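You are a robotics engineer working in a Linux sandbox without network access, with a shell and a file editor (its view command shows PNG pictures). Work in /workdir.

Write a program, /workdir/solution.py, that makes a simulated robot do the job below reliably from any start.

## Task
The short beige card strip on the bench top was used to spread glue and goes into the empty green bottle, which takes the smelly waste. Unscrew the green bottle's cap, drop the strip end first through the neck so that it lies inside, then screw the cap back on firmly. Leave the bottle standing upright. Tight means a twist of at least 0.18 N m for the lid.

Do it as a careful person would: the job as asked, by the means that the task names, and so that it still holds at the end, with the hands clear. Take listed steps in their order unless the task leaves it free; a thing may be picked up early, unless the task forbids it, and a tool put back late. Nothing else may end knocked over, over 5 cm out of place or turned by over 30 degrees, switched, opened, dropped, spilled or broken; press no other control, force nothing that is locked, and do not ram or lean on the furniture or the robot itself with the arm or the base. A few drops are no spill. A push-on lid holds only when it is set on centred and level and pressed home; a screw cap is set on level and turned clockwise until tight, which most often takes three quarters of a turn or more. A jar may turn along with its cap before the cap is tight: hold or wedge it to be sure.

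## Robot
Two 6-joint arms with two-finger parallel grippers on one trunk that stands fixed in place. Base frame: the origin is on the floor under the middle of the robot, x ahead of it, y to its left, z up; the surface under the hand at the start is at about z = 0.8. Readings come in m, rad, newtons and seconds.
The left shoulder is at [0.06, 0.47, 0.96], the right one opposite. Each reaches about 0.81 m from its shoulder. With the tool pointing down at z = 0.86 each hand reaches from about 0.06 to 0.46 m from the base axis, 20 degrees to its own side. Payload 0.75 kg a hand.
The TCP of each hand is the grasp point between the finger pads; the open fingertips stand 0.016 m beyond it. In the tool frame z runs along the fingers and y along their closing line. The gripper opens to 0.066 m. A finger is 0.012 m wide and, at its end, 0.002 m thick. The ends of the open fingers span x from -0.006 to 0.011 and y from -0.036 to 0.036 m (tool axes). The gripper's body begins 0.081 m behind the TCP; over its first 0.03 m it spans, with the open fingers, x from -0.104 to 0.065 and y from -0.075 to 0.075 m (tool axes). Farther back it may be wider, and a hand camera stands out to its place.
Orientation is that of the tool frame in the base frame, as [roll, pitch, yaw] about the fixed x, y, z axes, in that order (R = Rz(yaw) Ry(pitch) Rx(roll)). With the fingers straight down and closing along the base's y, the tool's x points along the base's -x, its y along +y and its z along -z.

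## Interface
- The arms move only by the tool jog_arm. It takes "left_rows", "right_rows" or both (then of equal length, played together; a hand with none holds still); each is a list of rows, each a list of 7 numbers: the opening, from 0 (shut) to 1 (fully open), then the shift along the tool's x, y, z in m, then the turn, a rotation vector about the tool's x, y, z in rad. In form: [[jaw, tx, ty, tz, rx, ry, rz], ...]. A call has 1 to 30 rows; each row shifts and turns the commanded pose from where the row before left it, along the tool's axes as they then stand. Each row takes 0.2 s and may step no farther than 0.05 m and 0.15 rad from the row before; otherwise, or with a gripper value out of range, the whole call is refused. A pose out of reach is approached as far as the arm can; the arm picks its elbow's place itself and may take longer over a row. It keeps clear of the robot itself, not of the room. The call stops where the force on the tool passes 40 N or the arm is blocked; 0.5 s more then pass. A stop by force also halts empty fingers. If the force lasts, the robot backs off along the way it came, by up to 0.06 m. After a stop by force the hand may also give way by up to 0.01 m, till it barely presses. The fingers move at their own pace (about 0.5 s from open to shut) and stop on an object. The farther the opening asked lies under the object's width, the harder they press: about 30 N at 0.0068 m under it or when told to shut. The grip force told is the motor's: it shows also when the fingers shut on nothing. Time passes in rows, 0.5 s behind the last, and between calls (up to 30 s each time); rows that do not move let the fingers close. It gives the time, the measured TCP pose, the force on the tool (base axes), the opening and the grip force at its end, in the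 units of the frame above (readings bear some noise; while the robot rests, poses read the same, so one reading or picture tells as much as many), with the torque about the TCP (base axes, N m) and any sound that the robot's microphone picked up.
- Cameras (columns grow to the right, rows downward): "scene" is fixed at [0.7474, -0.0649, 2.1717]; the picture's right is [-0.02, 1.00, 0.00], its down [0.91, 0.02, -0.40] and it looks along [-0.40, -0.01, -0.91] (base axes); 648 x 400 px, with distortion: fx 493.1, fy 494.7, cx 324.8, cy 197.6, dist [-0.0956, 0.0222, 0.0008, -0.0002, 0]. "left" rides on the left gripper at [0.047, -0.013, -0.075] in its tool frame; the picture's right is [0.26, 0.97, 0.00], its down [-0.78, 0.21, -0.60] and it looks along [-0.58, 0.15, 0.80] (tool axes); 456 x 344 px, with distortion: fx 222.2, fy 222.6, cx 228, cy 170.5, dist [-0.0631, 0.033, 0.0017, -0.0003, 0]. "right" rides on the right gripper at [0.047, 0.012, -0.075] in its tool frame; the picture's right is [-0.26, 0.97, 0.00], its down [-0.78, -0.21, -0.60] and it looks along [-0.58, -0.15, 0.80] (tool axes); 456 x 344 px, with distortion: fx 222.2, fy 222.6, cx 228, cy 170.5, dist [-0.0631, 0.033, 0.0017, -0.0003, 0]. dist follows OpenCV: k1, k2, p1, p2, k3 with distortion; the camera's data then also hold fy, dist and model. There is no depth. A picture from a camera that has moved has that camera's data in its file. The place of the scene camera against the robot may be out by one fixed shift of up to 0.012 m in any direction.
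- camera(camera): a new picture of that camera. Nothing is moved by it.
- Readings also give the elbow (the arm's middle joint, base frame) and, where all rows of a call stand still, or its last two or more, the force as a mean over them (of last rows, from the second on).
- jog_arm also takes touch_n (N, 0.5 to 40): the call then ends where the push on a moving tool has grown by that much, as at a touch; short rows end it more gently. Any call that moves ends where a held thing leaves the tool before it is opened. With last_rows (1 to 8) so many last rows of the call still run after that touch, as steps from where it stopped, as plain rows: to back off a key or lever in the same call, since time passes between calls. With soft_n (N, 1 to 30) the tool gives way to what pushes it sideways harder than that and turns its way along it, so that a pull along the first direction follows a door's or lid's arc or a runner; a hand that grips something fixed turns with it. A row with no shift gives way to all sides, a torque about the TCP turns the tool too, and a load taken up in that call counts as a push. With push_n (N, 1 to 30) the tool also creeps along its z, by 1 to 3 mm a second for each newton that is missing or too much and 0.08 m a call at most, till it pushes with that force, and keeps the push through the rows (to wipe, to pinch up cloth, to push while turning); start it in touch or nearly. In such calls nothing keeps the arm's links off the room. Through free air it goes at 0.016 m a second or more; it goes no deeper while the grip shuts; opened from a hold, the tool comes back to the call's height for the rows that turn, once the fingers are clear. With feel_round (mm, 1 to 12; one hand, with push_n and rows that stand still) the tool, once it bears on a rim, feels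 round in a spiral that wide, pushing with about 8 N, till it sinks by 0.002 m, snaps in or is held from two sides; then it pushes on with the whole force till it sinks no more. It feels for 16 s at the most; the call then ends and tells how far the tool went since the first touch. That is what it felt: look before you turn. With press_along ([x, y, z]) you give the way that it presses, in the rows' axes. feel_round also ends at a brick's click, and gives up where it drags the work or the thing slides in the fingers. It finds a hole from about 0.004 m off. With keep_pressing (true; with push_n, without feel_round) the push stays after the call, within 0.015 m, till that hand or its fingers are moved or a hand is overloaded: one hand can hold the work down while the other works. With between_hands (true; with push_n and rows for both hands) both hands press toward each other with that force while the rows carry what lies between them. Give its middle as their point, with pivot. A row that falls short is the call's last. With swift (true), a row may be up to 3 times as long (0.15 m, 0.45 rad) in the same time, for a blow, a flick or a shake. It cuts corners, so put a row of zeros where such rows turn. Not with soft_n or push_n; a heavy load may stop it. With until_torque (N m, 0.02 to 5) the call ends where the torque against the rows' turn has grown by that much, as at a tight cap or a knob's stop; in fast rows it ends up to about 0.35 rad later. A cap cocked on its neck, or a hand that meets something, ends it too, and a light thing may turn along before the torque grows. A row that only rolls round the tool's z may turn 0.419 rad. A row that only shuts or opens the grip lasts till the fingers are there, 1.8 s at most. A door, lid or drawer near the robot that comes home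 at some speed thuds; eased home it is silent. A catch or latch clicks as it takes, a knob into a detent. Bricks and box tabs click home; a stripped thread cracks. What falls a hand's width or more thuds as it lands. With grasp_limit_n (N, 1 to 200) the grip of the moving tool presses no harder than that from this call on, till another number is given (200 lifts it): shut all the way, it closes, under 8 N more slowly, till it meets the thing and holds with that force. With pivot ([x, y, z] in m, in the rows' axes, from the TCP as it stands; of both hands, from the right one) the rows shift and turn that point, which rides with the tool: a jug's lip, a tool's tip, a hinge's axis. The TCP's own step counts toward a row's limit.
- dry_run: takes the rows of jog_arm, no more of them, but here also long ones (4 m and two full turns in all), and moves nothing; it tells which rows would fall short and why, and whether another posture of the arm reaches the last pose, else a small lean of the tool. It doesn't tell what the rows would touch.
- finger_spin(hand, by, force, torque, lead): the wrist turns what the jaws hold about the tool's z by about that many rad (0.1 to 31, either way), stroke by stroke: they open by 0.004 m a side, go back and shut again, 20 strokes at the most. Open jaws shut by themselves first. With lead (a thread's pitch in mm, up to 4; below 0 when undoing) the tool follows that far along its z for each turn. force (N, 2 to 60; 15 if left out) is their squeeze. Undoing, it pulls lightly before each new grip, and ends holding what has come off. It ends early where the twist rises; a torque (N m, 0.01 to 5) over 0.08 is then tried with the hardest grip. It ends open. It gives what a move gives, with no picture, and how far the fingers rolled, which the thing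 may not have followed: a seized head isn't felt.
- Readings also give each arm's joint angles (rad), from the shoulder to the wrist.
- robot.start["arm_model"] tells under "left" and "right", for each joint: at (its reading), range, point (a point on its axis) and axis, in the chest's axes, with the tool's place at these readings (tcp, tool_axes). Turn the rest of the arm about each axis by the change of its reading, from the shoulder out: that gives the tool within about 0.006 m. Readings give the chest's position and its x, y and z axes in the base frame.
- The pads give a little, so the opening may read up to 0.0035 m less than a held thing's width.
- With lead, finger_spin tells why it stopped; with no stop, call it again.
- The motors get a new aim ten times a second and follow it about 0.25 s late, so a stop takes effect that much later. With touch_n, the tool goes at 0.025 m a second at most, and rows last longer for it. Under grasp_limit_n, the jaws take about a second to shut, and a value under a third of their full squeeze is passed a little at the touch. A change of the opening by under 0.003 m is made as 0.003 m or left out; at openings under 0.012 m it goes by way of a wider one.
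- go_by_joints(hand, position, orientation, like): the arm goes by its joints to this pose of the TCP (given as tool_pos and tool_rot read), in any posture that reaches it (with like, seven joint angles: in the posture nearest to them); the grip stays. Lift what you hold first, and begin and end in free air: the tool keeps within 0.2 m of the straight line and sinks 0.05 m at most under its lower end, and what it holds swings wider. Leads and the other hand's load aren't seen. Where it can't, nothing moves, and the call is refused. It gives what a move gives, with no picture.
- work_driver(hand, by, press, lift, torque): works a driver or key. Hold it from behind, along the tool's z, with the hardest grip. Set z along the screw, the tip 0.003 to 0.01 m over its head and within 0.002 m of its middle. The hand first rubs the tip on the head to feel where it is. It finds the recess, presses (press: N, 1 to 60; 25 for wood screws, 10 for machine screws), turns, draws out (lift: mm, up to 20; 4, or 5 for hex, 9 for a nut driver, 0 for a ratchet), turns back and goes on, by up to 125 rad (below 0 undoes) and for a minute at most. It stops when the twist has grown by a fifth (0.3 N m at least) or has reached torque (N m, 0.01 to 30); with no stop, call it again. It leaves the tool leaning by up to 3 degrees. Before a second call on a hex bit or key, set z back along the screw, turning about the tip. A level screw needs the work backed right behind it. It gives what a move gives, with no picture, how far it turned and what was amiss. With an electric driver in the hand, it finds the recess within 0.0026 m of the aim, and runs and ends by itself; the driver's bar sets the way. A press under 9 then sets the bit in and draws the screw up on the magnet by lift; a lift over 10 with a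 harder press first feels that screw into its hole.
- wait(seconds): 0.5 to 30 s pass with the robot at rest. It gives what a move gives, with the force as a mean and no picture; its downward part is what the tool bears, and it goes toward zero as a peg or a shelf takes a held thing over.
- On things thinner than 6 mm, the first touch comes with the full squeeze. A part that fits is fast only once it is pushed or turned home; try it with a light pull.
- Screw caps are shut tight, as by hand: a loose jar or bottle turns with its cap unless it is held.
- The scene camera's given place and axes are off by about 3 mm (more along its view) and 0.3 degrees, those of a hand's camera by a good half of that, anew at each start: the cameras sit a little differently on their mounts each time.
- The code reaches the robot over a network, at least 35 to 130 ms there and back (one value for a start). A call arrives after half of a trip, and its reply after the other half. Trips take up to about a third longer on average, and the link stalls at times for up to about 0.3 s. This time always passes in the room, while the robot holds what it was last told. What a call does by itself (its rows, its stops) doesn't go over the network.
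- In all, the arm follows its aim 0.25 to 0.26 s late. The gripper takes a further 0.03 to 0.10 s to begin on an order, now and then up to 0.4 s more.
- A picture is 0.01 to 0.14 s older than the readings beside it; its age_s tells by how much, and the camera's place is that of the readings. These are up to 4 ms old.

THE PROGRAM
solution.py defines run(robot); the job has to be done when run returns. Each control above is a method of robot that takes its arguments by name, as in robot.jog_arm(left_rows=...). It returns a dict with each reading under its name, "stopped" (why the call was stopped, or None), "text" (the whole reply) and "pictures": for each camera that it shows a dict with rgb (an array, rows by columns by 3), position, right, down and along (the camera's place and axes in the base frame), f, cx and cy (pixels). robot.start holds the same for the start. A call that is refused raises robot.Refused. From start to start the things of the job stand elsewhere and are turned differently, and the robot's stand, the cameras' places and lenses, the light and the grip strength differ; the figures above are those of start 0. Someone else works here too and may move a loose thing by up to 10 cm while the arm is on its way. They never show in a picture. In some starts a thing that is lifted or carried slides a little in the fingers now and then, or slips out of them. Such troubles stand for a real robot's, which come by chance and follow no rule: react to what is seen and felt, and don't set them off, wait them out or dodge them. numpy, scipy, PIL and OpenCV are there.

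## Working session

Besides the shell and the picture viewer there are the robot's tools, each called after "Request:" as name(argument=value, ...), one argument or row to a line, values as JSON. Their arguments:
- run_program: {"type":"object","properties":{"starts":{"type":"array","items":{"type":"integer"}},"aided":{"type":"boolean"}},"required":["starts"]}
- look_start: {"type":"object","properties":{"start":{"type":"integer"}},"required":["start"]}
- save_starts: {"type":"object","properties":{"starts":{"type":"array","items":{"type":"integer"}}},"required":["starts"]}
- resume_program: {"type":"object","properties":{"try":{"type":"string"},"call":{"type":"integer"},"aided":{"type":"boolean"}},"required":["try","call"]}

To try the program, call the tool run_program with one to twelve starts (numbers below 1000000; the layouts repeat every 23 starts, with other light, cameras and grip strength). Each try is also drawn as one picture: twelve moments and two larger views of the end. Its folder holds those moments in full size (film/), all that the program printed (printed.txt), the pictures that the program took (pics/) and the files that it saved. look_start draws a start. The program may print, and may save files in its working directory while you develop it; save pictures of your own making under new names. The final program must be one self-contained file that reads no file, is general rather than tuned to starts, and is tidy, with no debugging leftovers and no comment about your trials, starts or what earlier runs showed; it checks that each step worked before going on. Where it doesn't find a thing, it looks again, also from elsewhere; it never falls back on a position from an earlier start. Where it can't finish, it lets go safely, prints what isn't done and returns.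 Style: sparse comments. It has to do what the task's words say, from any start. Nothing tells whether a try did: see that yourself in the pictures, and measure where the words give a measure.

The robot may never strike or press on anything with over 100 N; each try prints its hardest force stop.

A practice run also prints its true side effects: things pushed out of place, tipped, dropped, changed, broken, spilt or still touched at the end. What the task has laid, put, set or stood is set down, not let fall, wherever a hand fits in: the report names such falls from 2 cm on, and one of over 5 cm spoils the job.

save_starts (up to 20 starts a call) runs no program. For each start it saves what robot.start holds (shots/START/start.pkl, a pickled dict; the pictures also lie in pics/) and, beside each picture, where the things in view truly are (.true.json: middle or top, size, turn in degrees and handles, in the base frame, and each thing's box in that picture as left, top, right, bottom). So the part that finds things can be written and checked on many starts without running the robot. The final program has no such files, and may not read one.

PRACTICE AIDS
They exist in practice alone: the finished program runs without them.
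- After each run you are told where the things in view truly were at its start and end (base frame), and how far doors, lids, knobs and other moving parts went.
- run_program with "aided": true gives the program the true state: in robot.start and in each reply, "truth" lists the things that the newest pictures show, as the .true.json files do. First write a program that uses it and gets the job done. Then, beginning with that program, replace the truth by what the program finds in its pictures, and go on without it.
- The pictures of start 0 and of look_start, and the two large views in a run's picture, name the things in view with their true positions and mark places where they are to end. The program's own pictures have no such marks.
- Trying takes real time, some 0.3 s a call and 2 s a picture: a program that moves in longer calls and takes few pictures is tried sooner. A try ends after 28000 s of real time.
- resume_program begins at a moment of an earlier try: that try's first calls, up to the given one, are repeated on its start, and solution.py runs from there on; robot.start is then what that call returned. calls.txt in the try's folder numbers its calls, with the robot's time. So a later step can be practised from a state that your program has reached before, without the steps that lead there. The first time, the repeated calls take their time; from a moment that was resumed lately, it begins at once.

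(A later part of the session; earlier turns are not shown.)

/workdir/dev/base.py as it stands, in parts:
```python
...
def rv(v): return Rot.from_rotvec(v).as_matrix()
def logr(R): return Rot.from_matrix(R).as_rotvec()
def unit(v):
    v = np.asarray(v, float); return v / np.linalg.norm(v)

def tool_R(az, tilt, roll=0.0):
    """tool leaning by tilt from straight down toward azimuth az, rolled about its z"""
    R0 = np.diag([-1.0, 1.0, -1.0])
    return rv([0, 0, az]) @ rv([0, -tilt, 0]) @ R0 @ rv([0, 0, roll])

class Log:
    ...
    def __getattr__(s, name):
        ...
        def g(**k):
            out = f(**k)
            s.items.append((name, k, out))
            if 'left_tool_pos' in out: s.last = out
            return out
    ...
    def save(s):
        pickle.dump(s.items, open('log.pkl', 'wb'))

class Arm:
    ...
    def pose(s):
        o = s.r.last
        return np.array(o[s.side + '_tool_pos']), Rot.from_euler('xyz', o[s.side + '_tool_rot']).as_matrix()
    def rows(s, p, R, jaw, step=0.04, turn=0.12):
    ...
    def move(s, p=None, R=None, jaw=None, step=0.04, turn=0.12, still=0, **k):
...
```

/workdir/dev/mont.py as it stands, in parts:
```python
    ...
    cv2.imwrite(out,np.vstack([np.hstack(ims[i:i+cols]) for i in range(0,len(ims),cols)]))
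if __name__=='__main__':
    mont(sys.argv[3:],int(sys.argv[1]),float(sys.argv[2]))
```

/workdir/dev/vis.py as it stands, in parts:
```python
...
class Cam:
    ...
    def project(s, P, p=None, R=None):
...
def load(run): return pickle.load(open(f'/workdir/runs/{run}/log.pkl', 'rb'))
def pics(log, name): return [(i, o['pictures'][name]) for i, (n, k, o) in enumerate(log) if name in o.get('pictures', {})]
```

View /tmp/m.png

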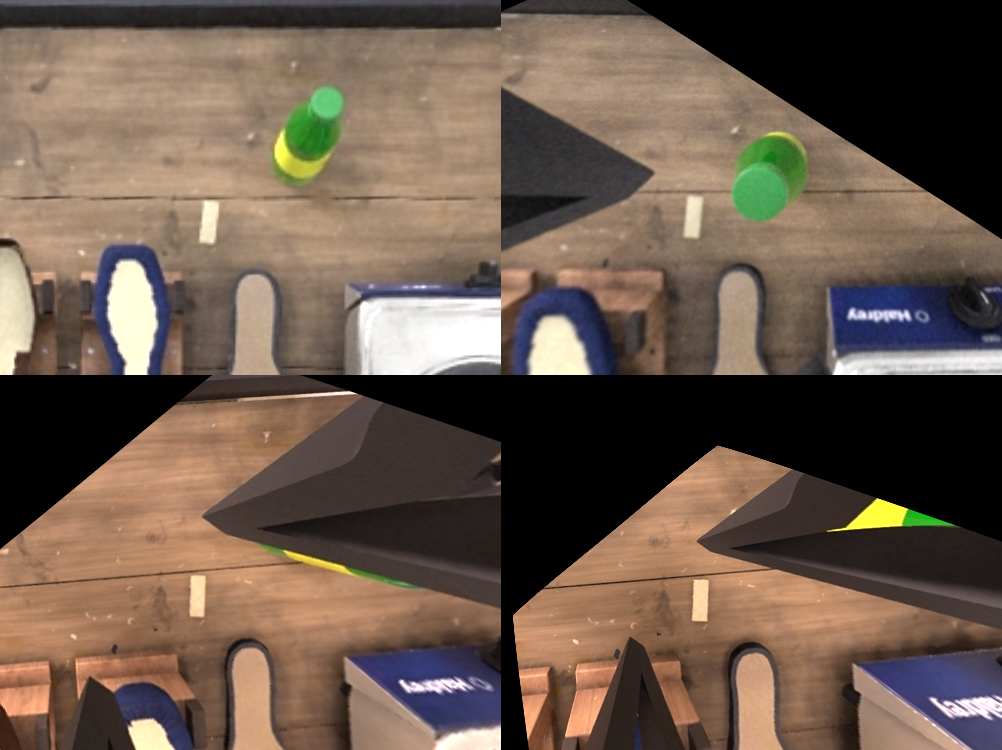

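```bash
cd /workdir/dev; cat > bench.py <<'EOF'
from vis import *
import time
BENCH = 0.8
def blur(a, s): return cv2.GaussianBlur(a, (0, 0), s)
def wood_mask(rgb):
    f = blur(rgb.astype(np.float32), 1.5) + 2
    a, b, l = np.log(f[..., 0] / f[..., 1]), np.log(f[..., 1] / f[..., 2]), np.log(f[..., 1])
    rough = (a > 0.04) & (a < 0.55) & (b > 0.05) & (b < 0.55) & (a + b > 0.2) & (l > np.log(45))
    if rough.sum() < 500: return np.zeros(a.shape, bool)
    ma, mb, ml = (np.median(v[rough]) for v in (a, b, l))
    m = (np.abs(a - ma) < 0.11) & (np.abs(b - mb) < 0.13) & (l > ml - 0.6) & (l < ml + 0.45)
    m = cv2.morphologyEx(m.astype(np.uint8), cv2.MORPH_OPEN, np.ones((3, 3), np.uint8))
    m = cv2.morphologyEx(m, cv2.MORPH_CLOSE, np.ones((7, 7), np.uint8))
    return cv2.erode(m, np.ones((5, 5), np.uint8)) > 0

class Bench:
    RES = 0.002
    def __init__(s, cam):
        X, Y = np.meshgrid(np.arange(0.16, 0.80, s.RES), np.arange(-0.6, 0.56, s.RES), indexing='ij')
        s.P = np.stack([X, Y, np.full_like(X, BENCH)], -1)
        s.img, s.mask = s.flat(cam, s.prep(cam), cam.p, cam.R, s.P)
        s.bands = {}
    def prep(s, cam):
        g = np.log(cam.rgb.astype(np.float32).mean(2) + 5)
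        return [g, blur(g, 1.2), blur(g, 2.4)], wood_mask(cam.rgb).astype(np.uint8)
    def flat(s, cam, prep, p, R, P):
        uv = cam.project(P, p, R).astype(np.float32)
        d = P - p; dist = np.linalg.norm(d, axis=-1)
        px = cam.K[0, 0] * s.RES / np.maximum(d @ R[:, 2], 1e-3)
        lv = [cv2.remap(g, uv[..., 0], uv[..., 1], cv2.INTER_LINEAR) for g in prep[0]]
        w1, w2 = np.clip(px / 1.5 - 1, 0, 1), np.clip(px / 3 - 1, 0, 1)
        img = (lv[0] * (1 - w1) + lv[1] * w1) * (1 - w2) + lv[2] * w2
        m = cv2.remap(prep[1], uv[..., 0], uv[..., 1], cv2.INTER_NEAREST) > 0
        m &= (d @ R[:, 2] > 0.3 * dist) & (p[2] - BENCH > 0.3 * dist)
        return img.astype(np.float32), m
    @staticmethod
    def band(img, m, sig):
        w = m.astype(np.float32)
        f = blur(img * w, sig) / (blur(w, sig) + 1e-4) - blur(img * w, 4 * sig) / (blur(w, 4 * sig) + 1e-4)
        return f * w
    def locate(s, cam, p=None, R=None, search=True, dbg=None):
        p = (cam.p if p is None else p).copy(); R = (cam.R if R is None else R).copy()
        p0, R0 = p.copy(), R.copy()
        prep = s.prep(cam)
        q, qm = s.flat(cam, prep, p, R, s.P)
        if qm.sum() < 1500: return None
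        ii, jj = np.nonzero(qm); pad = 30
        box = (slice(max(ii.min() - pad, 0), ii.max() + pad), slice(max(jj.min() - pad, 0), jj.max() + pad))
        P, M, Mm = s.P[box], s.img[box], s.mask[box]
        if search:
            Mb = s.band(M, Mm, 1.5); n = int((0.015 + 0.16 * (p[2] - BENCH)) / s.RES)
            Mp = cv2.copyMakeBorder(np.clip(Mb, -.08, .08), n, n, n, n, cv2.BORDER_CONSTANT, value=0)
            best = None
            for a in np.radians(np.arange(-8, 8.1, 2)):
                Ra = rv([0, 0, a]) @ R
                q, qm = s.flat(cam, prep, p, Ra, P)
                qb = np.clip(s.band(q, qm, 1.5), -.08, .08)
                c = cv2.matchTemplate(Mp, qb, cv2.TM_CCORR) / np.sqrt(cv2.matchTemplate(Mp * Mp, qm.astype(np.float32), cv2.TM_CCORR).clip(1e-3) * (qb * qb).sum())
                i, j = np.unravel_index(c.argmax(), c.shape)
                if best is None or c[i, j] > best[0]: best = (c[i, j], Ra, np.array([i - n, j - n, 0]) * s.RES, P[qm].mean(0))
            _, R, shift, mid = best
            a, b = unit(mid - p), unit(mid + shift - p)
            R = rv(np.cross(a, b)) @ R
        for sig, its in ((3, 6), (1.6, 8), (0.9, 8)):
            for it in range(its):
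                q, qm = s.flat(cam, prep, p, R, P)
                m = qm & Mm
                if m.sum() < 1000: return None
                A, B = s.band(M, m, sig), s.band(q, m, sig)
                k = cv2.erode(m.astype(np.uint8), np.ones((5, 5), np.uint8)) > 0
                if k.sum() < 500: return None
                sa, sb = np.median(np.abs(A[k])), np.median(np.abs(B[k]))
                A, B = np.tanh(A / (4 * sa)), np.tanh(B / (4 * sb))
                gx, gy = np.gradient((A + B) / 2, s.RES)
                d = P[k] - p; g = np.c_[gx[k], gy[k], -(gx[k] * d[:, 0] + gy[k] * d[:, 1]) / d[:, 2]]
                J = np.c_[g, np.cross(d, g)]; r = (B - A)[k]
                sc = 1.48 * np.median(np.abs(r)); w = 1 / (1 + (r / (2 * sc)) ** 2) / sc ** 2 / (12 * sig ** 2)
                H = J.T @ (J * w[:, None]); prior = np.r_[[1 / 0.015 ** 2] * 3, [1 / 0.08 ** 2] * 3]
                e = np.r_[p - p0, logr(R @ R0.T)]
                x = 1.3 * np.linalg.solve(H + np.diag(prior), J.T @ (w * r) - prior * e)
                p = p + x[:3]; R = rv(x[3:]) @ R
                if np.abs(x[:3]).max() < 5e-5 and np.abs(x[3:]).max() < 2e-4: break
        score = np.corrcoef(A[k], B[k])[0, 1]
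        sd = np.sqrt(np.diag(np.linalg.inv(H + np.diag(prior))))
        if dbg is not None: dbg.append(np.hstack([A * k, B * k]))
        return p, R, score, sd, k.sum()

def report(b, pic, o, side, tag=''):
    c = Cam(pic); t = time.time()
    res = b.locate(c)
    if res is None: print(tag, side, None); return
    p, R, sc, sd, n = res
    tp = np.array(o[side + '_tool_pos']); tR = Rot.from_euler('xyz', o[side + '_tool_rot']).as_matrix()
    dR = R @ c.R.T; dt = p + dR @ (tp - c.p) - tp
    print(tag, side, 'sc %.2f n %5d' % (sc, n), 'tcp err', (dt * 1e3).round(1), 'rot', np.degrees(logr(dR)).round(1), 'tool', np.degrees(tR.T @ logr(dR)).round(1), 'sd', (sd[:3] * 1e3).round(1), np.degrees(sd[3:]).round(2), '%.1fs' % (time.time() - t))
    return res
if __name__ == '__main__':
    log = load(sys.argv[1]); b = Bench(Cam(pics(log, 'scene')[0][1]))
    last = None
    for i, (n, k, o) in enumerate(log):
        if 'left_tool_pos' in o: last = o
        for side in ('left', 'right'):
            if side in o.get('pictures', {}): report(b, o['pictures'][side], last, side, i)
EOF
python3 bench.py 003_start0; python3 -c "
from bench import *
for i in range(12):
    s=pickle.load(open(f'../shots/{i}/start.pkl','rb')); b=Bench(Cam(s['pictures']['scene']))
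    for side in ('left','right'): report(b,s['pictures'][side],s,side,i)
"
```

```text
0 left sc 0.83 n 27358 tcp err [-3.7  8.8  2.6] rot [ 2.3 -1.3  0.5] tool [-2.3 -1.3 -0.6] sd [0.8 0.6 0.3] [0.06 0.09 0.02] 1.5s
0 right sc 0.66 n 31800 tcp err [-6.8  9.7 -0.4] rot [ 0.6 -1.4 -4.2] tool [-0.7 -1.4  4.2] sd [0.3 0.5 0.3] [0.05 0.05 0.02] 1.3s
5 left sc 0.80 n 31979 tcp err [1.8 7.1 2.8] rot [ 2.3 -0.9  0.2] tool [-2.2  1.1 -0.2] sd [0.3 0.2 0.2] [0.02 0.03 0.01] 2.1s
9 left sc 0.80 n 23820 tcp err [0.6 8.9 2.4] rot [ 2.1 -1.1 -0.6] tool [-2.2  0.8  0.6] sd [0.2 0.2 0.2] [0.03 0.04 0.02] 2.0s
11 left sc 0.80 n 21539 tcp err [1.3 8.9 2.6] rot [ 2.1 -0.9 -0.9] tool [-2.1  1.   0.8] sd [0.2 0.3 0.2] [0.04 0.04 0.02] 1.6s
13 left sc 0.75 n 27555 tcp err [1.8 8.2 6.2] rot [ 2.6 -1.1 -0.5] tool [-2.3  1.2  1.2] sd [0.3 0.3 0.3] [0.03 0.03 0.02] 2.2s
15 left sc 0.65 n 33290 tcp err [-4.9  7.5  5. ] rot [ 2.2 -1.  -1.9] tool [-0.2  1.   2.9] sd [0.3 0.2 0.3] [0.03 0.03 0.03] 2.1s
17 left sc 0.79 n  1740 tcp err [-14.3  -5.8  -3.4] rot [ 0.7 -0.9 -3.4] tool [ 2.8 -0.1  2.3] sd [2.4 3.  1.7] [0.37 0.24 0.74] 0.3s
20 right sc 0.71 n 32281 tcp err [-3.2  9.7  0.9] rot [ 2.   1.1 -4.3] tool [-2.  -1.   4.3] sd [0.2 0.3 0.2] [0.04 0.03 0.02] 1.7s
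22 right sc 0.77 n 19121 tcp err [-5.5  9.7  0.9] rot [ 2.2  1.4 -4.4] tool [-2.4 -0.9  4.4] sd [0.1 0.3 0.2] [0.06 0.04 0.03] 1.1s
24 right sc 0.70 n  9809 tcp err [-6.7  9.3  3.3] rot [ 3.1  2.8 -4.2] tool [-2.7 -0.9  5.2] sd [0.2 0.4 0.5] [0.12 0.06 0.06] 0.7s
0 left sc 0.83 n 27358 tcp err [-3.7  8.8  2.6] rot [ 2.3 -1.3  0.5] tool [-2.3 -1.3 -0.6] sd [0.8 0.6 0.3] [0.06 0.09 0.02] 1.3s
0 right sc 0.66 n 31800 tcp err [-6.8  9.7 -0.4] rot [ 0.6 -1.4 -4.2] tool [-0.7 -1.4  4.2] sd [0.3 0.5 0.3] [0.05 0.05 0.02] 1.6s
1 left sc 0.81 n 47071 tcp err [-9.3  6.9  2. ] rot [-0.8  1.   3. ] tool [ 0.9  1.  -3. ] sd [0.2 0.3 0.2] [0.03 0.02 0.01] 2.0s
1 right sc 0.88 n 10594 tcp err [-6.   7.1  5. ] rot [ 1.  -0.4  0.2] tool [-1.  -0.4 -0.2] sd [1.5 1.  1.2] [0.13 0.2  0.05] 1.1s
2 left sc 0.76 n 45362 tcp err [8.5 0.5 3. ] rot [ 0.5  0.8 -2.1] tool [-0.5  0.7  2.1] sd [0.2 0.4 0.2] [0.04 0.03 0.02] 1.6s
2 right sc 0.77 n  6207 tcp err [7.9 2.8 4.1] rot [ 1.5 -0.7 -1.7] tool [-1.5 -0.7  1.7] sd [2.7 2.6 2.6] [0.31 0.33 0.12] 1.1s
3 left sc 0.84 n 41752 tcp err [-4.   2.2 -1.8] rot [ 0.5 -0.2  0.1] tool [-0.5 -0.2 -0.1] sd [0.2 0.4 0.2] [0.03 0.02 0.01] 1.6s
3 right sc 0.80 n 37023 tcp err [-3.7  3.8  1.5] rot [ 1.  -1.7  3.5] tool [-1.  -1.7 -3.5] sd [0.2 0.4 0.3] [0.04 0.03 0.02] 0.9s
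4 left sc 0.81 n 20844 tcp err [10.  14.7  1.9] rot [ 3.5  1.8 -2.7] tool [-3.5  1.8  2.7] sd [0.4 0.6 0.4] [0.06 0.06 0.02] 1.3s
4 right sc 0.72 n 32554 tcp err [3.6 5.1 0.2] rot [0.1 1.5 3.4] tool [-0.1  1.5 -3.4] sd [0.4 0.4 0.4] [0.05 0.06 0.02] 1.0s
5 left sc 0.91 n 19397 tcp err [12.6  9.8  1.2] rot [ 2.6 -0.6 -0.5] tool [-2.6 -0.6  0.5] sd [0.7 0.5 0.4] [0.05 0.09 0.02] 1.0s
5 right sc 0.64 n  2969 tcp err [ 16.2  -1.8 -19.8] rot [4.9 1.2 1.4] tool [-4.9  1.2 -1.5] sd [8.1 8.2 6. ] [0.87 0.94 0.41] 1.1s
6 left sc 0.91 n 32023 tcp err [4.2 6.1 3.3] rot [1.9 1.3 1.4] tool [-1.9  1.3 -1.4] sd [0.4 0.3 0.2] [0.02 0.05 0.01] 1.5s
6 right sc 0.70 n 37300 tcp err [ 0.7 -5.6  3.7] rot [-0.7  1.3 -3.1] tool [0.7 1.3 3.1] sd [0.2 0.2 0.1] [0.02 0.02 0.01] 1.8s
7 left sc 0.85 n 33399 tcp err [-4.6  4.4  0.9] rot [-0.  -2.  -0.9] tool [ 0.  -2.   0.9] sd [0.3 0.4 0.2] [0.03 0.03 0.01] 2.0s
7 right sc 0.84 n  8324 tcp err [9.1 5.  3.6] rot [1.2 1.4 1.2] tool [-1.2  1.4 -1.2] sd [0.6 1.  0.9] [0.11 0.08 0.04] 1.4s
8 left sc 0.83 n 36268 tcp err [-3.4 -3.9  9.9] rot [-0.9 -1.7  0.4] tool [ 0.9 -1.7 -0.4] sd [0.3 0.4 0.2] [0.03 0.04 0.01] 1.8s
8 right sc 0.85 n  4231 tcp err [ 6.4 -4.8  5.5] rot [ 0.8  2.6 -0.4] tool [-0.8  2.6  0.4] sd [3.5 3.3 2.3] [0.36 0.4  0.16] 1.4s
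9 left sc 0.80 n 36936 tcp err [ 8.4 -9.1 -0.3] rot [ 2.5 -5.8  0.9] tool [-2.5 -5.8 -0.9] sd [0.2 0.5 0.2] [0.04 0.03 0.02] 1.8s
9 right sc 0.69 n 34715 tcp err [ 7.5 -2.7 -0.3] rot [ 1.6 -0.7 -3.1] tool [-1.7 -0.7  3.1] sd [0.2 0.3 0.3] [0.03 0.03 0.01] 1.2s
10 left sc 0.76 n 31705 tcp err [ 5.2 -2.2 -0.5] rot [-0.9 -0.9  8.1] tool [ 0.9 -0.8 -8.1] sd [1.  0.5 0.4] [0.05 0.13 0.02] 1.5s
10 right sc 0.79 n 27368 tcp err [3.  0.3 1.7] rot [-1.4  2.   0.2] tool [ 1.4  2.  -0.2] sd [0.9 0.5 0.4] [0.06 0.11 0.02] 1.1s
11 left sc 0.80 n 45135 tcp err [-5.8  5.1  4.6] rot [-1.1 -0.5 -0.1] tool [ 1.1 -0.5  0.1] sd [0.2 0.3 0.2] [0.03 0.02 0.01] 2.0s
11 right sc 0.83 n  7446 tcp err [-7.9  3.4  1.2] rot [-3.1  1.   0.7] tool [ 3.1  1.  -0.7] sd [2.3 1.7 1.9] [0.24 0.3  0.07] 1.4s
```

```bash
cd /workdir/dev; cat >> base.py <<'EOF'

class Kin:
    J = [0, 1, 3, 4, 5, 6]
    def __init__(s, start, side):
        m = start['arm_model'][side]; C = np.array(start['chest axes']).T; c = np.array(start['chest position'])
        s.at = np.array(m['at'])[s.J]; s.range = np.array(m['range'])[s.J]
        s.axis = np.array([unit(C @ m['axis'][j]) for j in s.J]); s.point = np.array([c + C @ m['point'][j] for j in s.J])
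        s.p0 = c + C @ m['tcp']; s.R0 = Rot.from_matrix(C @ np.array(m['tool_axes']).T).as_matrix()
    def fk(s, q, jac=False):
        R, t = np.eye(3), np.zeros(3); ax, pt = [], []
        for a, c, d in zip(s.axis, s.point, q - s.at):
            ax.append(R @ a); pt.append(R @ c + t)
            Q = cv2.Rodrigues(a * d)[0]; t = t + R @ (c - Q @ c); R = R @ Q
        p = R @ s.p0 + t
        if not jac: return p, R @ s.R0
        ax, pt = np.array(ax), np.array(pt)
        return p, R @ s.R0, np.vstack([np.cross(ax, p - pt).T, ax.T]), pt
    def ik(s, p, R, q):
        q = np.array(q, float)
        for _ in range(60):
            a, A, J, _ = s.fk(q, True); e = np.r_[p - a, logr(R @ A.T)]
            if np.abs(e).max() < 1e-6: break
            d = np.linalg.solve(J.T @ J + 1e-5 * np.eye(6), J.T @ e)
            q += d * min(1, 0.4 / np.abs(d).max())
        return q, np.abs(e).max()
EOF
cd ..; cat dev/base.py > solution.py; cat >> solution.py <<'EOF'

def run(robot):
    r = Log(robot)
    import io, contextlib
    try:
        A = Arm(r, 'right'); K = Kin(robot.start, 'right'); rec = []
        def go(qc, still=2, **k):
            p, R = K.fk(qc)
            with contextlib.redirect_stdout(io.StringIO()): o = A.move(p, R, still=still, **k)
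            qm, _ = K.ik(*A.pose(), qc); J = K.fk(qm, True)[2]
            tau = J.T @ np.r_[o['right_wrist_force'], o['right_torque']]
            rec.append((qc.copy(), qm, tau))
            print('e', ((qc - qm) * 1e3).round(1), 'dq', ((qm - rec[max(-2, -len(rec))][1]) * 1e3).round(1), 'tau', tau.round(2))
        q = np.array(robot.start['right_joint angles'])[K.J]
        for P, R in (([0.33, -0.08, 1.08], tool_R(0.96, 0)), ([0.36, -0.1, 0.9], tool_R(0.9, 0.5))):
            q, _ = K.ik(np.array(P), R, q); print('pose', q.round(3))
            go(q); go(q, still=8)
            for d in (0.03, 0.004, 0.004, 0.002, -0.01, -0.01, -0.01, -0.01, -0.01, -0.01, -0.004, -0.004, 0.02, 0.02, 0.01, 0.01):
                q = q + d; print('%+.3f' % d, end=' '); go(q)
        pickle.dump(rec, open('rec.pkl', 'wb'))
    finally:
        r.save()
    print('.' * 3000)
EOF
```

```text
(no output)
```

Request:
run_program(
  starts=[0],
)

```text
start 0: the program ran to its end; ended at 48 s after 36 calls; force stops 0; side effects: none; picture: runs/004_start0/film.png
truly, at the start (base frame, m): thinner bottle middle [0.35, 0.147, 0.901], turned -172.0 degrees; card strip middle [0.423, 0.043, 0.801], turned 174.0 degrees; lid middle [0.35, 0.147, 0.998], turned -173.0 degrees; lasting margin middle [0.521, -0.348, 0.9], its own corners [[0.59, -0.32, 0.887], [0.472, -0.319, 0.914], [0.472, -0.372, 0.914], [0.59, -0.387, 0.887]], 44% lying open; bench stove knob middle [0.5, 0.358, 0.858], turned to 0.0 degrees (shut 0.0, open 150.0); lasting margin middle [0.521, -0.202, 0.901], its own corners [[0.59, -0.163, 0.887], [0.472, -0.178, 0.915], [0.472, -0.231, 0.916], [0.59, -0.23, 0.887]], 49% lying open; shoe on its last middle [0.59, -0.349, 0.853], turned 180.0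 degrees; pincer handle middle [0.58, -0.485, 0.809], turned to 10.0 degrees (shut 0.0, open 42.0)
truly, at the end (base frame, m): thinner bottle middle [0.35, 0.147, 0.901], turned -172.0 degrees; card strip middle [0.423, 0.043, 0.801], turned 174.0 degrees; lasting margin middle [0.521, -0.202, 0.901], its own corners [[0.59, -0.163, 0.887], [0.472, -0.178, 0.915], [0.472, -0.231, 0.916], [0.59, -0.23, 0.887]], 49% lying open; lid middle [0.35, 0.147, 0.998], turned -173.0 degrees; shoe on its last middle [0.59, -0.051, 0.853], turned -180.0 degrees; shoe on its last middle [0.59, -0.201, 0.853], turned -180.0 degrees; lasting margin middle [0.521, -0.348, 0.9], its own corners [[0.59, -0.32, 0.887], [0.472, -0.319, 0.914], [0.472, -0.372, 0.914], [0.59, -0.387, 0.887]], 44% lying open; bound insole middle [0.6, 0.101, 0.807], turned 2.0 degrees; bound insole middle [0.6, 0.101, 0.802], turned 0.0 degrees; shoe on its last middle [0.59, -0.349, 0.853], turned 180.0 degrees; bench stove knob middle [0.5, 0.358, 0.858], turned to 0.0 degrees (shut 0.0, open 150.0)
truly, parts that move: bench stove knob turns from 0 (shut) to 150 (open) degrees: 0 at the start, 0 to 0 on the way, 0 at the end; pincer handle turns from 0 (shut) to 42 (open) degrees: 10 at the start, 10 to 10 on the way, 10 at the end
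................................................................................................................................................................................................................................................................................................................................................................................................................................................................................................................................................................................................................................................................................................................................................................................................................................................................................................................................................................................................................................................................................................................................................................................................................................................................................................................................................................................................................................................................................................................................................................................................................................................................................................................................................................................................................................................................................................................................................................................................................................................................................................................................................................................................................................................................................................................................................................................................................................................................................................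...................................................................................................
```

```bash
cd /workdir/runs/004_start0; grep -v '\.\.\.\.' printed.txt
```

```text
pose [0.965 0.449 0.869 0.    1.825 0.005]
e [ 0.   2.1 -8.3  6.8  3.1 -3.7] dq [0. 0. 0. 0. 0. 0.] tau [0.09 2.69 5.54 0.18 3.63 0.  ]
e [-0.1  1.7 -7.   6.8  3.2 -3.8] dq [ 0.1  0.4 -1.3 -0.  -0.1  0.1] tau [-0.32  2.12  4.76 -0.    3.22  0.03]
+0.030 e [ 1.5 -1.3  7.1 14.5 -0.3  4.8] dq [28.5 33.1 16.  22.2 33.5 21.4] tau [-0.4  -1.67 -1.47 -0.28 -0.65  0.01]
+0.004 e [ 1.4  2.3 -2.1 12.4  3.5  2.1] dq [ 4.1  0.4 13.1  6.1  0.2  6.7] tau [-0.11 -2.43 -1.99 -0.13 -0.34 -0.  ]
+0.004 e [-0.8 -0.6  2.5 12.4  2.9  0.7] dq [ 6.2  6.8 -0.6  4.   4.6  5.4] tau [ 0.19 -1.88 -1.45 -0.02 -0.33 -0.01]
+0.002 e [-1.3 -3.   5.  12.8  2.1 -0.3] dq [ 2.5  4.5 -0.4  1.6  2.8  3. ] tau [-0.62 -1.18  0.08 -0.26  0.64 -0.02]
-0.010 e [ -6.2 -13.1  -2.9   9.9  -5.5  -3.1] dq [-5.1  0.  -2.2 -7.1 -2.5 -7.1] tau [0.29 1.87 4.09 0.16 3.12 0.03]
-0.010 e [ -4.5 -24.2   3.9   4.7 -13.4  -1.1] dq [-11.7   1.1 -16.7  -4.8  -2.1 -12. ] tau [0.33 2.27 3.57 0.24 2.35 0.01]
-0.010 e [ -5.5 -34.1  -2.4   5.1  -8.4  -1.2] dq [ -8.9  -0.1  -3.7 -10.4 -14.9  -9.9] tau [ 0.21  1.49  0.05  0.17 -0.6  -0.01]
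-0.010 e [ -8.3 -42.9  -1.5  12.5  -9.6  -1.4] dq [ -7.3  -1.2 -10.9 -17.4  -8.8  -9.8] tau [ 0.12  3.09  1.33  0.14 -0.46 -0.04]
-0.010 e [ -7.1 -36.  -12.1  10.1   1.1  -5.7] dq [-11.2 -16.9   0.6  -7.6 -20.7  -5.7] tau [ 0.29  2.71  1.16  0.2  -0.3   0.03]
-0.010 e [ -7.5 -34.4  -9.5   9.3   3.1  -4.2] dq [ -9.6 -11.6 -12.6  -9.2 -12.1 -11.5] tau [-0.17  3.24  2.06  0.1   0.07  0.04]
-0.004 e [ -9.2 -37.5  -6.   11.4  -2.2  -4.4] dq [-2.4 -0.9 -7.6 -6.1  1.3 -3.8] tau [ 0.01  1.59 -0.99  0.12 -1.74  0.01]
-0.004 e [ -7.  -40.3  -2.   11.2  -4.1  -1.5] dq [-6.1 -1.2 -8.  -3.8 -2.1 -6.9] tau [ 0.44  0.73 -2.4   0.04 -2.67  0.05]
+0.020 e [ -1.5 -20.7  17.4  13.3  -1.7   0.3] dq [14.5  0.5  0.6 17.9 17.6 18.2] tau [-0.26 -1.59 -2.55 -0.23 -1.88 -0.  ]
+0.020 e [-3.8 -5.9 11.1 11.8 -2.2 -0.2] dq [22.3  5.2 26.3 21.5 20.5 20.5] tau [-0.15 -0.66  0.82 -0.06  0.96 -0.04]
+0.010 e [-1.2 -6.9 11.8 11.2 -3.6 -2.5] dq [ 7.4 11.   9.3 10.6 11.4 12.3] tau [ 0.26  0.86  3.07 -0.01  2.25 -0.01]
+0.010 e [-3.5 -2.6 10.2 17.1 -0.1  3. ] dq [12.3  5.7 11.6  4.1  6.5  4.5] tau [-0.25 -1.84 -1.03 -0.13 -0.17 -0.  ]
pose [ 0.887  0.237  1.906  0.013  0.5   -0.024]
e [ -5.2 -28.6   8.2  26.5  -6.4 -22.7] dq [ -108.7  -217.7  1006.9   -28.3 -1350.8   -34.6] tau [ 0.26  0.29 -3.27  0.08 -1.56  0.02]
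e [ -4.8 -28.    7.2  26.   -6.1 -21.9] dq [-0.5 -0.6  1.   0.5 -0.4 -0.8] tau [ 0.24  0.22 -2.99  0.05 -1.46  0.  ]
+0.030 e [ 4.7 -1.4 11.8 14.8 -3.7 -3. ] dq [20.6  3.4 25.5 41.2 27.6 11.2] tau [ 0.06 -2.12 -1.69 -0.16 -0.74 -0.14]
+0.004 e [ 2.2 -1.5  7.6 19.2 -2.2 -8.3] dq [ 6.4  4.1  8.1 -0.4  2.5  9.3] tau [ 0.08 -2.88 -2.32 -0.12 -0.49 -0.13]
+0.004 e [ 3.6  2.   4.  13.4  2.3 -4. ] dq [ 2.7  0.5  7.6  9.9 -0.5 -0.3] tau [-0.42 -2.04 -1.64 -0.01 -0.72  0.05]
+0.002 e [  1.9   2.7  -0.6  19.3   1.4 -11.9] dq [ 3.7  1.3  6.7 -4.   2.9  9.9] tau [-0.57 -1.5  -0.56 -0.01 -0.03  0.09]
-0.010 e [ -3.   -9.1  -5.3  13.8  -7.6 -13.5] dq [-5.1  1.9 -5.3 -4.5 -1.  -8.4] tau [0.24 1.56 3.58 0.2  1.58 0.14]
-0.010 e [ -3.1 -18.9  -5.6   8.2  -9.1  -4.8] dq [ -9.9  -0.2  -9.7  -4.3  -8.5 -18.7] tau [0.54 2.63 3.27 0.28 1.43 0.15]
-0.010 e [ -3.6 -27.4 -13.8  19.9  -2.7 -14.6] dq [ -9.5  -1.6  -1.8 -21.7 -16.4  -0.1] tau [-0.01  3.27  2.01  0.15  0.74  0.11]
-0.010 e [ -2.5 -29.2 -11.   19.9  -9.8 -18. ] dq [-11.   -8.2 -12.9 -10.   -3.   -6.6] tau [0.46 3.5  2.2  0.23 0.79 0.1 ]
-0.010 e [  0.  -33.1  -5.3  12.9  -6.   -3.9] dq [-12.6  -6.1 -15.7  -3.1 -13.7 -24.1] tau [0.12 2.96 0.83 0.06 0.17 0.02]
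-0.010 e [  1.8 -30.6  -6.1   6.3  -5.1  -3. ] dq [-11.8 -12.4  -9.2  -3.4 -10.9 -10.9] tau [0.24 3.66 2.34 0.1  0.48 0.04]
-0.004 e [  2.8 -33.1  -7.8   7.1  -5.4  -1.9] dq [-4.9 -1.5 -2.3 -4.8 -3.7 -5. ] tau [0.08 2.76 0.83 0.04 0.2  0.04]
-0.004 e [  1.4 -29.3 -12.   13.7  -4.4  -5. ] dq [ -2.6  -7.9   0.2 -10.6  -5.   -0.9] tau [-0.01  2.98  1.1   0.11  0.34  0.08]
+0.020 e [ 5.2 -9.3  0.5 22.   3.6 -4.3] dq [16.2  0.   7.5 11.7 12.  19.3] tau [-0.53 -0.72 -1.82 -0.29 -1.11 -0.14]
+0.020 e [ 5.2  1.4  8.5 23.7 -3.8 -7.2] dq [20.   9.3 12.  18.3 27.4 22.9] tau [-0.51 -2.05 -1.73 -0.26 -0.77 -0.13]
+0.010 e [  3.4   0.8   4.2  19.6   3.3 -12.8] dq [11.8 10.6 14.3 14.   2.8 15.6] tau [ 0.17 -2.32 -1.4  -0.04 -0.55 -0.06]
+0.010 e [ 5.   0.6  7.4 22.  -3.4 -5.4] dq [ 8.4 10.2  6.8  7.7 16.7  2.6] tau [-0.39 -2.21 -1.84 -0.25 -0.72 -0.14]
```

```bash
cd /workdir/dev; cat > strip.py <<'EOF'
from bench import *
def find_strips(cam, p, R, box=(0.16, 0.66, -0.35, 0.45), res=0.001):
    X, Y = np.meshgrid(np.arange(box[0], box[1], res), np.arange(box[2], box[3], res), indexing='ij')
    P = np.stack([X, Y, np.full_like(X, BENCH + 0.001)], -1)
    uv = cam.project(P, p, R).astype(np.float32)
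    f = cv2.remap(cam.rgb.astype(np.float32), uv[..., 0], uv[..., 1], cv2.INTER_LINEAR) + 2
    wood = cv2.remap(wood_mask(cam.rgb).astype(np.float32), uv[..., 0], uv[..., 1], cv2.INTER_NEAREST)
    wood *= ((P - p) @ R[:, 2] > 0.02)
    f = blur(f, 0.7)
    small = lambda a: cv2.resize(blur(cv2.resize(a, None, fx=0.125, fy=0.125, interpolation=cv2.INTER_AREA), 0.004 / res), a.shape[::-1])
    w = small(wood) + 1e-5
    ref = np.stack([small(f[..., c] * wood) / w for c in range(3)], -1) + 1e-3
    rel = np.log(f / ref)
    pale = (rel[..., 1] > 0.25) & (rel[..., 2] > 0.15) & (rel[..., 1] - rel[..., 0] > 0.0) & (rel[..., 0] > 0.1) & (w > 0.05)
    pale = cv2.morphologyEx(pale.astype(np.uint8), cv2.MORPH_OPEN, np.ones((5, 5), np.uint8))
    n, lab, st, _ = cv2.connectedComponentsWithStats(pale)
    out = []
    for k in range(1, n):
        if not 400e-6 < st[k, 4] * res * res < 2000e-6: continue
        m = (lab == k).astype(np.uint8)
        inner, near, far = cv2.erode(m, np.ones((5, 5))) > 0, cv2.dilate(m, np.ones((7, 7))) > 0, cv2.dilate(m, np.ones((17, 17))) > 0
        ring = far & ~near
        hi, lo = np.median(f[..., 1][inner]), np.median(f[..., 1][ring])
        m = cv2.morphologyEx((near & (f[..., 1] > (hi + lo) / 2)).astype(np.uint8), cv2.MORPH_OPEN, np.ones((3, 3), np.uint8)) > 0
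        if m.sum() < 100: continue
        pts = P[m]; c = pts.mean(0); ev, V = np.linalg.eigh(np.cov(pts[:, :2].T)); size = np.sqrt(12 * ev[::-1])
        fill = m.sum() * res * res / size.prod()
        cost = ((size[0] - 0.05) / 0.005) ** 2 + ((size[1] - 0.018) / 0.003) ** 2 + ((1 - fill) / 0.06) ** 2 + ((1 - wood[ring].mean()) / 0.5) ** 2
        out.append((cost, c, np.r_[V[:, 1], 0], size, np.median(rel[inner], 0)))
    return sorted(out, key=lambda t: t[0])
if __name__ == '__main__':
    for i in range(40):
        s = pickle.load(open(f'../shots/{i}/start.pkl', 'rb')); c = Cam(s['pictures']['scene'])
        T = {x['name']: x for x in json.load(open(f'../shots/{i}/pics/000_scene.true.json'))['things']}['card strip']
        o = find_strips(c, c.p, c.R)
        print(i, [(round(k[0], 1), ((k[1] - T['centre']) * 1e3).round(0).tolist(), round((np.degrees(np.arctan2(k[2][1], k[2][0])) - T['yaw'] + 90) % 180 - 90), (k[3] * 1e3).round(0).tolist(), k[4].round(2).tolist().__repr__()[:5]) for k in o[:2]])
EOF
python3 strip.py | sed 's/np.float64//g'
```

```text
0 [((0.1), [-8.0, 7.0, 0.0], -1, [50.0, 19.0], '[0.37'), ((36.2), [82.0, 58.0, -0.0], -22, [62.0, 32.0], '[0.28')]
1 [((0.1), [-7.0, 6.0, 0.0], 0, [50.0, 18.0], '[0.38'), ((42.4), [-271.0, 456.0, 0.0], 56, [37.0, 35.0], '[0.20')]
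2 [((0.1), [5.0, -3.0, 0.0], 1, [50.0, 18.0], '[0.40'), ((17.6), [142.0, -227.0, 0.0], -39, [68.0, 13.0], '[0.38')]
3 [((0.0), [-7.0, -1.0, 0.0], 0, [50.0, 18.0], '[0.37'), ((8.9), [246.0, 95.0, 0.0], 34, [37.0, 23.0], '[0.34')]
4 [((0.0), [3.0, 4.0, 0.0], 0, [50.0, 18.0], '[0.40'), ((15.0), [139.0, 25.0, 0.0], 63, [57.0, 28.0], '[0.31')]
5 [((0.3), [11.0, 5.0, 0.0], 0, [51.0, 18.0], '[0.46'), ((41.3), [282.0, 172.0, -0.0], 3, [48.0, 36.0], '[0.60')]
6 [((0.4), [2.0, -5.0, 0.0], 2, [53.0, 19.0], '[0.34'), ((22.6), [-261.0, 500.0, -0.0], -10, [69.0, 10.0], '[0.34')]
7 [((3.0), [-5.0, 7.0, 0.0], 1, [50.0, 18.0], '[0.38'), ((239.3), [-247.0, -161.0, 0.0], 19, [125.0, 9.0], '[0.31')]
8 [((0.1), [0.0, 1.0, 0.0], 0, [50.0, 18.0], '[0.41'), ((11.2), [85.0, -7.0, 0.0], -6, [38.0, 25.0], '[0.33')]
9 [((0.0), [3.0, -2.0, 0.0], 0, [50.0, 18.0], '[0.34'), ((2.7), [208.0, 102.0, 0.0], 26, [48.0, 22.0], '[0.31')]
10 [((0.0), [4.0, 2.0, 0.0], 1, [50.0, 18.0], '[0.34'), ((13.8), [107.0, -210.0, 0.0], -70, [68.0, 21.0], '[0.46')]
11 [((0.0), [-8.0, 6.0, 0.0], 1, [50.0, 18.0], '[0.33'), ((5.6), [-222.0, 501.0, -0.0], 16, [47.0, 13.0], '[0.23')]
12 [((0.0), [-6.0, -2.0, 0.0], 0, [50.0, 18.0], '[0.37')]
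13 [((0.0), [7.0, 1.0, 0.0], 1, [50.0, 18.0], '[0.33')]
14 [((0.0), [3.0, 12.0, 0.0], 1, [50.0, 18.0], '[0.38'), ((6.6), [79.0, -208.0, -0.0], -59, [38.0, 17.0], '[0.31')]
15 [((0.0), [-2.0, 5.0, 0.0], -1, [50.0, 18.0], '[0.37'), ((110.4), [119.0, -226.0, -0.0], -74, [102.0, 19.0], '[0.52')]
16 [((0.1), [-1.0, 4.0, 0.0], 1, [50.0, 19.0], '[0.36'), ((1.1), [-151.0, 521.0, 0.0], -89, [50.0, 17.0], '[0.28')]
17 [((0.0), [0.0, -4.0, 0.0], 0, [50.0, 18.0], '[0.37'), ((28.4), [154.0, 17.0, -0.0], 23, [28.0, 25.0], '[0.31')]
18 [((0.1), [10.0, 1.0, 0.0], 1, [50.0, 18.0], '[0.43'), ((8.3), [156.0, 282.0, 0.0], 14, [45.0, 24.0], '[0.62')]
19 [((0.0), [-5.0, -5.0, 0.0], 1, [50.0, 18.0], '[0.36'), ((9.8), [170.0, 230.0, 0.0], 29, [38.0, 24.0], '[0.34')]
20 [((0.1), [2.0, 3.0, 0.0], -1, [49.0, 18.0], '[0.38'), ((49.4), [115.0, -325.0, 0.0], 24, [84.0, 16.0], '[0.68')]
21 [((0.0), [-5.0, 10.0, 0.0], 1, [50.0, 18.0], '[0.40'), ((9.8), [109.0, 174.0, -0.0], -69, [37.0, 18.0], '[0.23')]
22 [((0.1), [0.0, -1.0, 0.0], 0, [50.0, 18.0], '[0.46'), ((11.8), [187.0, 51.0, 0.0], 36, [41.0, 27.0], '[0.34')]
23 [((0.1), [0.0, -11.0, 0.0], 0, [51.0, 18.0], '[0.37'), ((27.4), [85.0, 47.0, 0.0], 70, [45.0, 29.0], '[0.31')]
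24 [((0.0), [11.0, -1.0, 0.0], 1, [50.0, 18.0], '[0.34'), ((17.3), [-272.0, 467.0, 0.0], 50, [35.0, 24.0], '[0.27')]
25 [((0.5), [-1.0, 3.0, 0.0], 1, [51.0, 18.0], '[0.43'), ((50.1), [141.0, 55.0, -0.0], -36, [63.0, 35.0], '[0.30')]
26 [((0.0), [-1.0, -3.0, 0.0], 0, [50.0, 18.0], '[0.37'), ((8.0), [-108.0, 426.0, 0.0], 14, [49.0, 22.0], '[0.40')]
27 [((0.0), [-3.0, -1.0, 0.0], -1, [50.0, 18.0], '[0.36'), ((9.1), [120.0, 24.0, 0.0], 16, [37.0, 23.0], '[0.31')]
28 [((0.0), [1.0, -3.0, 0.0], 0, [50.0, 18.0], '[0.43'), ((18.5), [286.0, 135.0, 0.0], -5, [45.0, 30.0], '[0.80')]
29 [((0.1), [4.0, 9.0, 0.0], 2, [51.0, 18.0], '[0.37'), ((37.6), [79.0, 197.0, -0.0], -81, [64.0, 33.0], '[0.31')]
30 [((0.2), [-1.0, 7.0, 0.0], 1, [50.0, 18.0], '[0.40'), ((16.2), [146.0, 198.0, 0.0], 53, [44.0, 29.0], '[0.33')]
31 [((0.0), [3.0, 9.0, 0.0], -1, [50.0, 18.0], '[0.37'), ((7.7), [130.0, 12.0, 0.0], 78, [46.0, 23.0], '[0.28')]
32 [((0.0), [0.0, 13.0, 0.0], 0, [50.0, 18.0], '[0.36'), ((13.4), [246.0, 283.0, 0.0], -64, [42.0, 26.0], '[0.66')]
33 [((0.0), [4.0, -1.0, 0.0], 1, [50.0, 18.0], '[0.37'), ((2.5), [225.0, 355.0, 0.0], -74, [58.0, 19.0], '[0.23')]
34 [((0.1), [-8.0, 3.0, 0.0], 1, [49.0, 18.0], '[0.27')]
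35 [((0.0), [-1.0, 2.0, 0.0], 0, [50.0, 18.0], '[0.38'), ((6.3), [201.0, -292.0, 0.0], -53, [55.0, 24.0], '[0.43')]
36 [((0.0), [3.0, 2.0, 0.0], 0, [50.0, 18.0], '[0.34'), ((16.8), [113.0, 215.0, -0.0], 38, [37.0, 17.0], '[0.30')]
37 [((0.0), [-2.0, -8.0, 0.0], 1, [50.0, 18.0], '[0.37')]
38 [((0.5), [0.0, 10.0, 0.0], 0, [50.0, 18.0], '[0.37')]
39 [((0.0), [-8.0, 5.0, 0.0], 1, [50.0, 18.0], '[0.34')]
```

```bash
cd /workdir/dev; python3 -c "
from vis import *
np.set_printoptions(suppress=True,linewidth=200)
log=load('004_start0'); rec=pickle.load(open('../runs/004_start0/rec.pkl','rb')); K=Kin(log[0][2],'right')
for (n,k,o),(qc,qm,tau) in list(zip(log[1:],rec))[18:]:
    qr=np.array(o['right_joint angles'])[K.J]
    p,R=K.fk(qc); a,A=K.fk(qm)
    J=K.fk(qm,True)[2]
    print(((qr-qm)*1e3).round(0), 'dp',((a-p)*1e3).round(1),'dr',(logr(A@R.T)*1e3).round(0), np.array(o['right_mean force']).round(1), (J[:3,:3].T@o['right_mean force']).round(1), o['right_torque'],len(k['right_rows']))
"
```

```text
[-0. -1. -1.  1. -0. -2.] dp [ -0.1  -0.2 -11.4] dr [-28.   8.  -0.] [ 7.  10.  -2.2] [ 0.4  0.2 -3.5] [-0.37, 0.34, -0.01] 8
[ 0.  0.  0.  1.  0. -1.] dp [ -0.1  -0.5 -11.4] dr [-28.   8.  -0.] [ 7.   9.8 -1.5] [ 0.4 -0.1 -3.6] [-0.29, 0.27, 0.01] 9
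[ 1.  1. -2. -0.  3.  1.] dp [4.9 0.5 2.8] dr [ -1. -12.   1.] [0.9 0.6 3.3] [-0.1 -1.6 -1.4] [0.22, -0.35, 0.08] 3
[-1. -0. -0.  3.  0. -3.] dp [ 3.7 -0.1  1.5] dr [ -4. -12.   2.] [1.5 0.6 5.5] [-0.4 -2.6 -2.3] [-0.26, 0.08, 0.1] 3
[ 1.  1. -1. -3.  3.  3.] dp [ 3.6 -0.2  2.3] dr [  1. -12.   1.] [1.1 0.1 4.2] [-0.4 -2.  -1.6] [0.32, -0.18, -0.04] 3
[-0.  2. -0. -3. -0.  2.] dp [ 2.4 -1.5  1.1] dr [ -4. -11.  -1.] [ 1.1 -0.5  5.2] [-0.5 -2.4 -1.7] [0.1, 0.01, -0.07] 3
[ 0. -0.  2.  1.  1. -3.] dp [-2.6 -3.3 -6.5] dr [-21.   9.  -1.] [-5.6 -5.9 -1.2] [0.4 1.3 3.3] [0.17, -0.01, -0.11] 3
[-1.  0.  1. -1.  0. -1.] dp [ -3.8  -3.8 -11.3] dr [-29.  17.   4.] [-3.5 -2.8 -3.2] [0.5 1.8 2.6] [-0.14, 0.23, -0.12] 3
[ 0.  2. -1. -1.  1.  1.] dp [ -4.5  -6.1 -17.6] dr [-41.  20.   2.] [-0.2  0.8 -6.8] [0.3 3.1 2. ] [-0.3, 0.4, -0.06] 3
[ 1.  1. -1. -0.  1.  1.] dp [ -4.2  -6.3 -18.4] dr [-44.  25.  -2.] [ 0.8  1.7 -7.2] [0.2 3.2 1.7] [-0.3, 0.37, -0.07] 3
[-1.  0. -0.  1.  0. -1.] dp [ -2.1  -4.5 -18.3] dr [-40.  21.   4.] [ 1.7  2.8 -6.5] [0.2 2.9 1.1] [-0.35, 0.33, -0.01] 3
[ 1.  0.  0.  1.  0. -1.] dp [ -1.7  -4.3 -17.6] dr [-34.  24.  -1.] [ 0.3  1.1 -7.9] [0.2 3.7 2.4] [0.13, -0.07, -0.03] 3
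[-0. -0. -2. -1.  1.  2.] dp [ -1.8  -5.1 -19.5] dr [-39.  26.  -1.] [ 1.8  3.4 -6.4] [0.4 2.9 1. ] [-0.36, 0.27, -0.07] 3
[ 1.  1. -2. -2.  2.  3.] dp [ -2.4  -5.7 -19.1] dr [-40.  23.   1.] [ 2.4  3.2 -6.2] [0.1 2.8 0.9] [-0.31, 0.38, -0.05] 3
[ 0.  1. -0. -0. -1. -1.] dp [ 3.7 -2.7 -3.9] dr [-14.  -9.   3.] [ 3.8  4.2 -0.4] [-0.1 -0.1 -1.8] [0.21, -0.36, 0.08] 3
[ 0.  1. -0.  4. -0. -4.] dp [ 5.2 -1.1  3.2] dr [ -6. -17.   2.] [0.9 0.1 4.1] [-0.3 -2.  -1.6] [0.22, -0.31, 0.09] 3
[ 0. -0. -1. -1. -0. -1.] dp [ 4.1 -0.5  2. ] dr [ -0. -13.  -4.] [ 0.5 -0.1  3.5] [-0.2 -1.6 -1.2] [0.28, -0.31, 0.03] 3
[ 1.  1. -0. -2. -1.  3.] dp [ 4.8 -1.1  2.3] dr [ -6. -15.   3.] [0.6 0.6 4. ] [-0.  -1.9 -1.6] [0.15, -0.24, 0.11] 3
```

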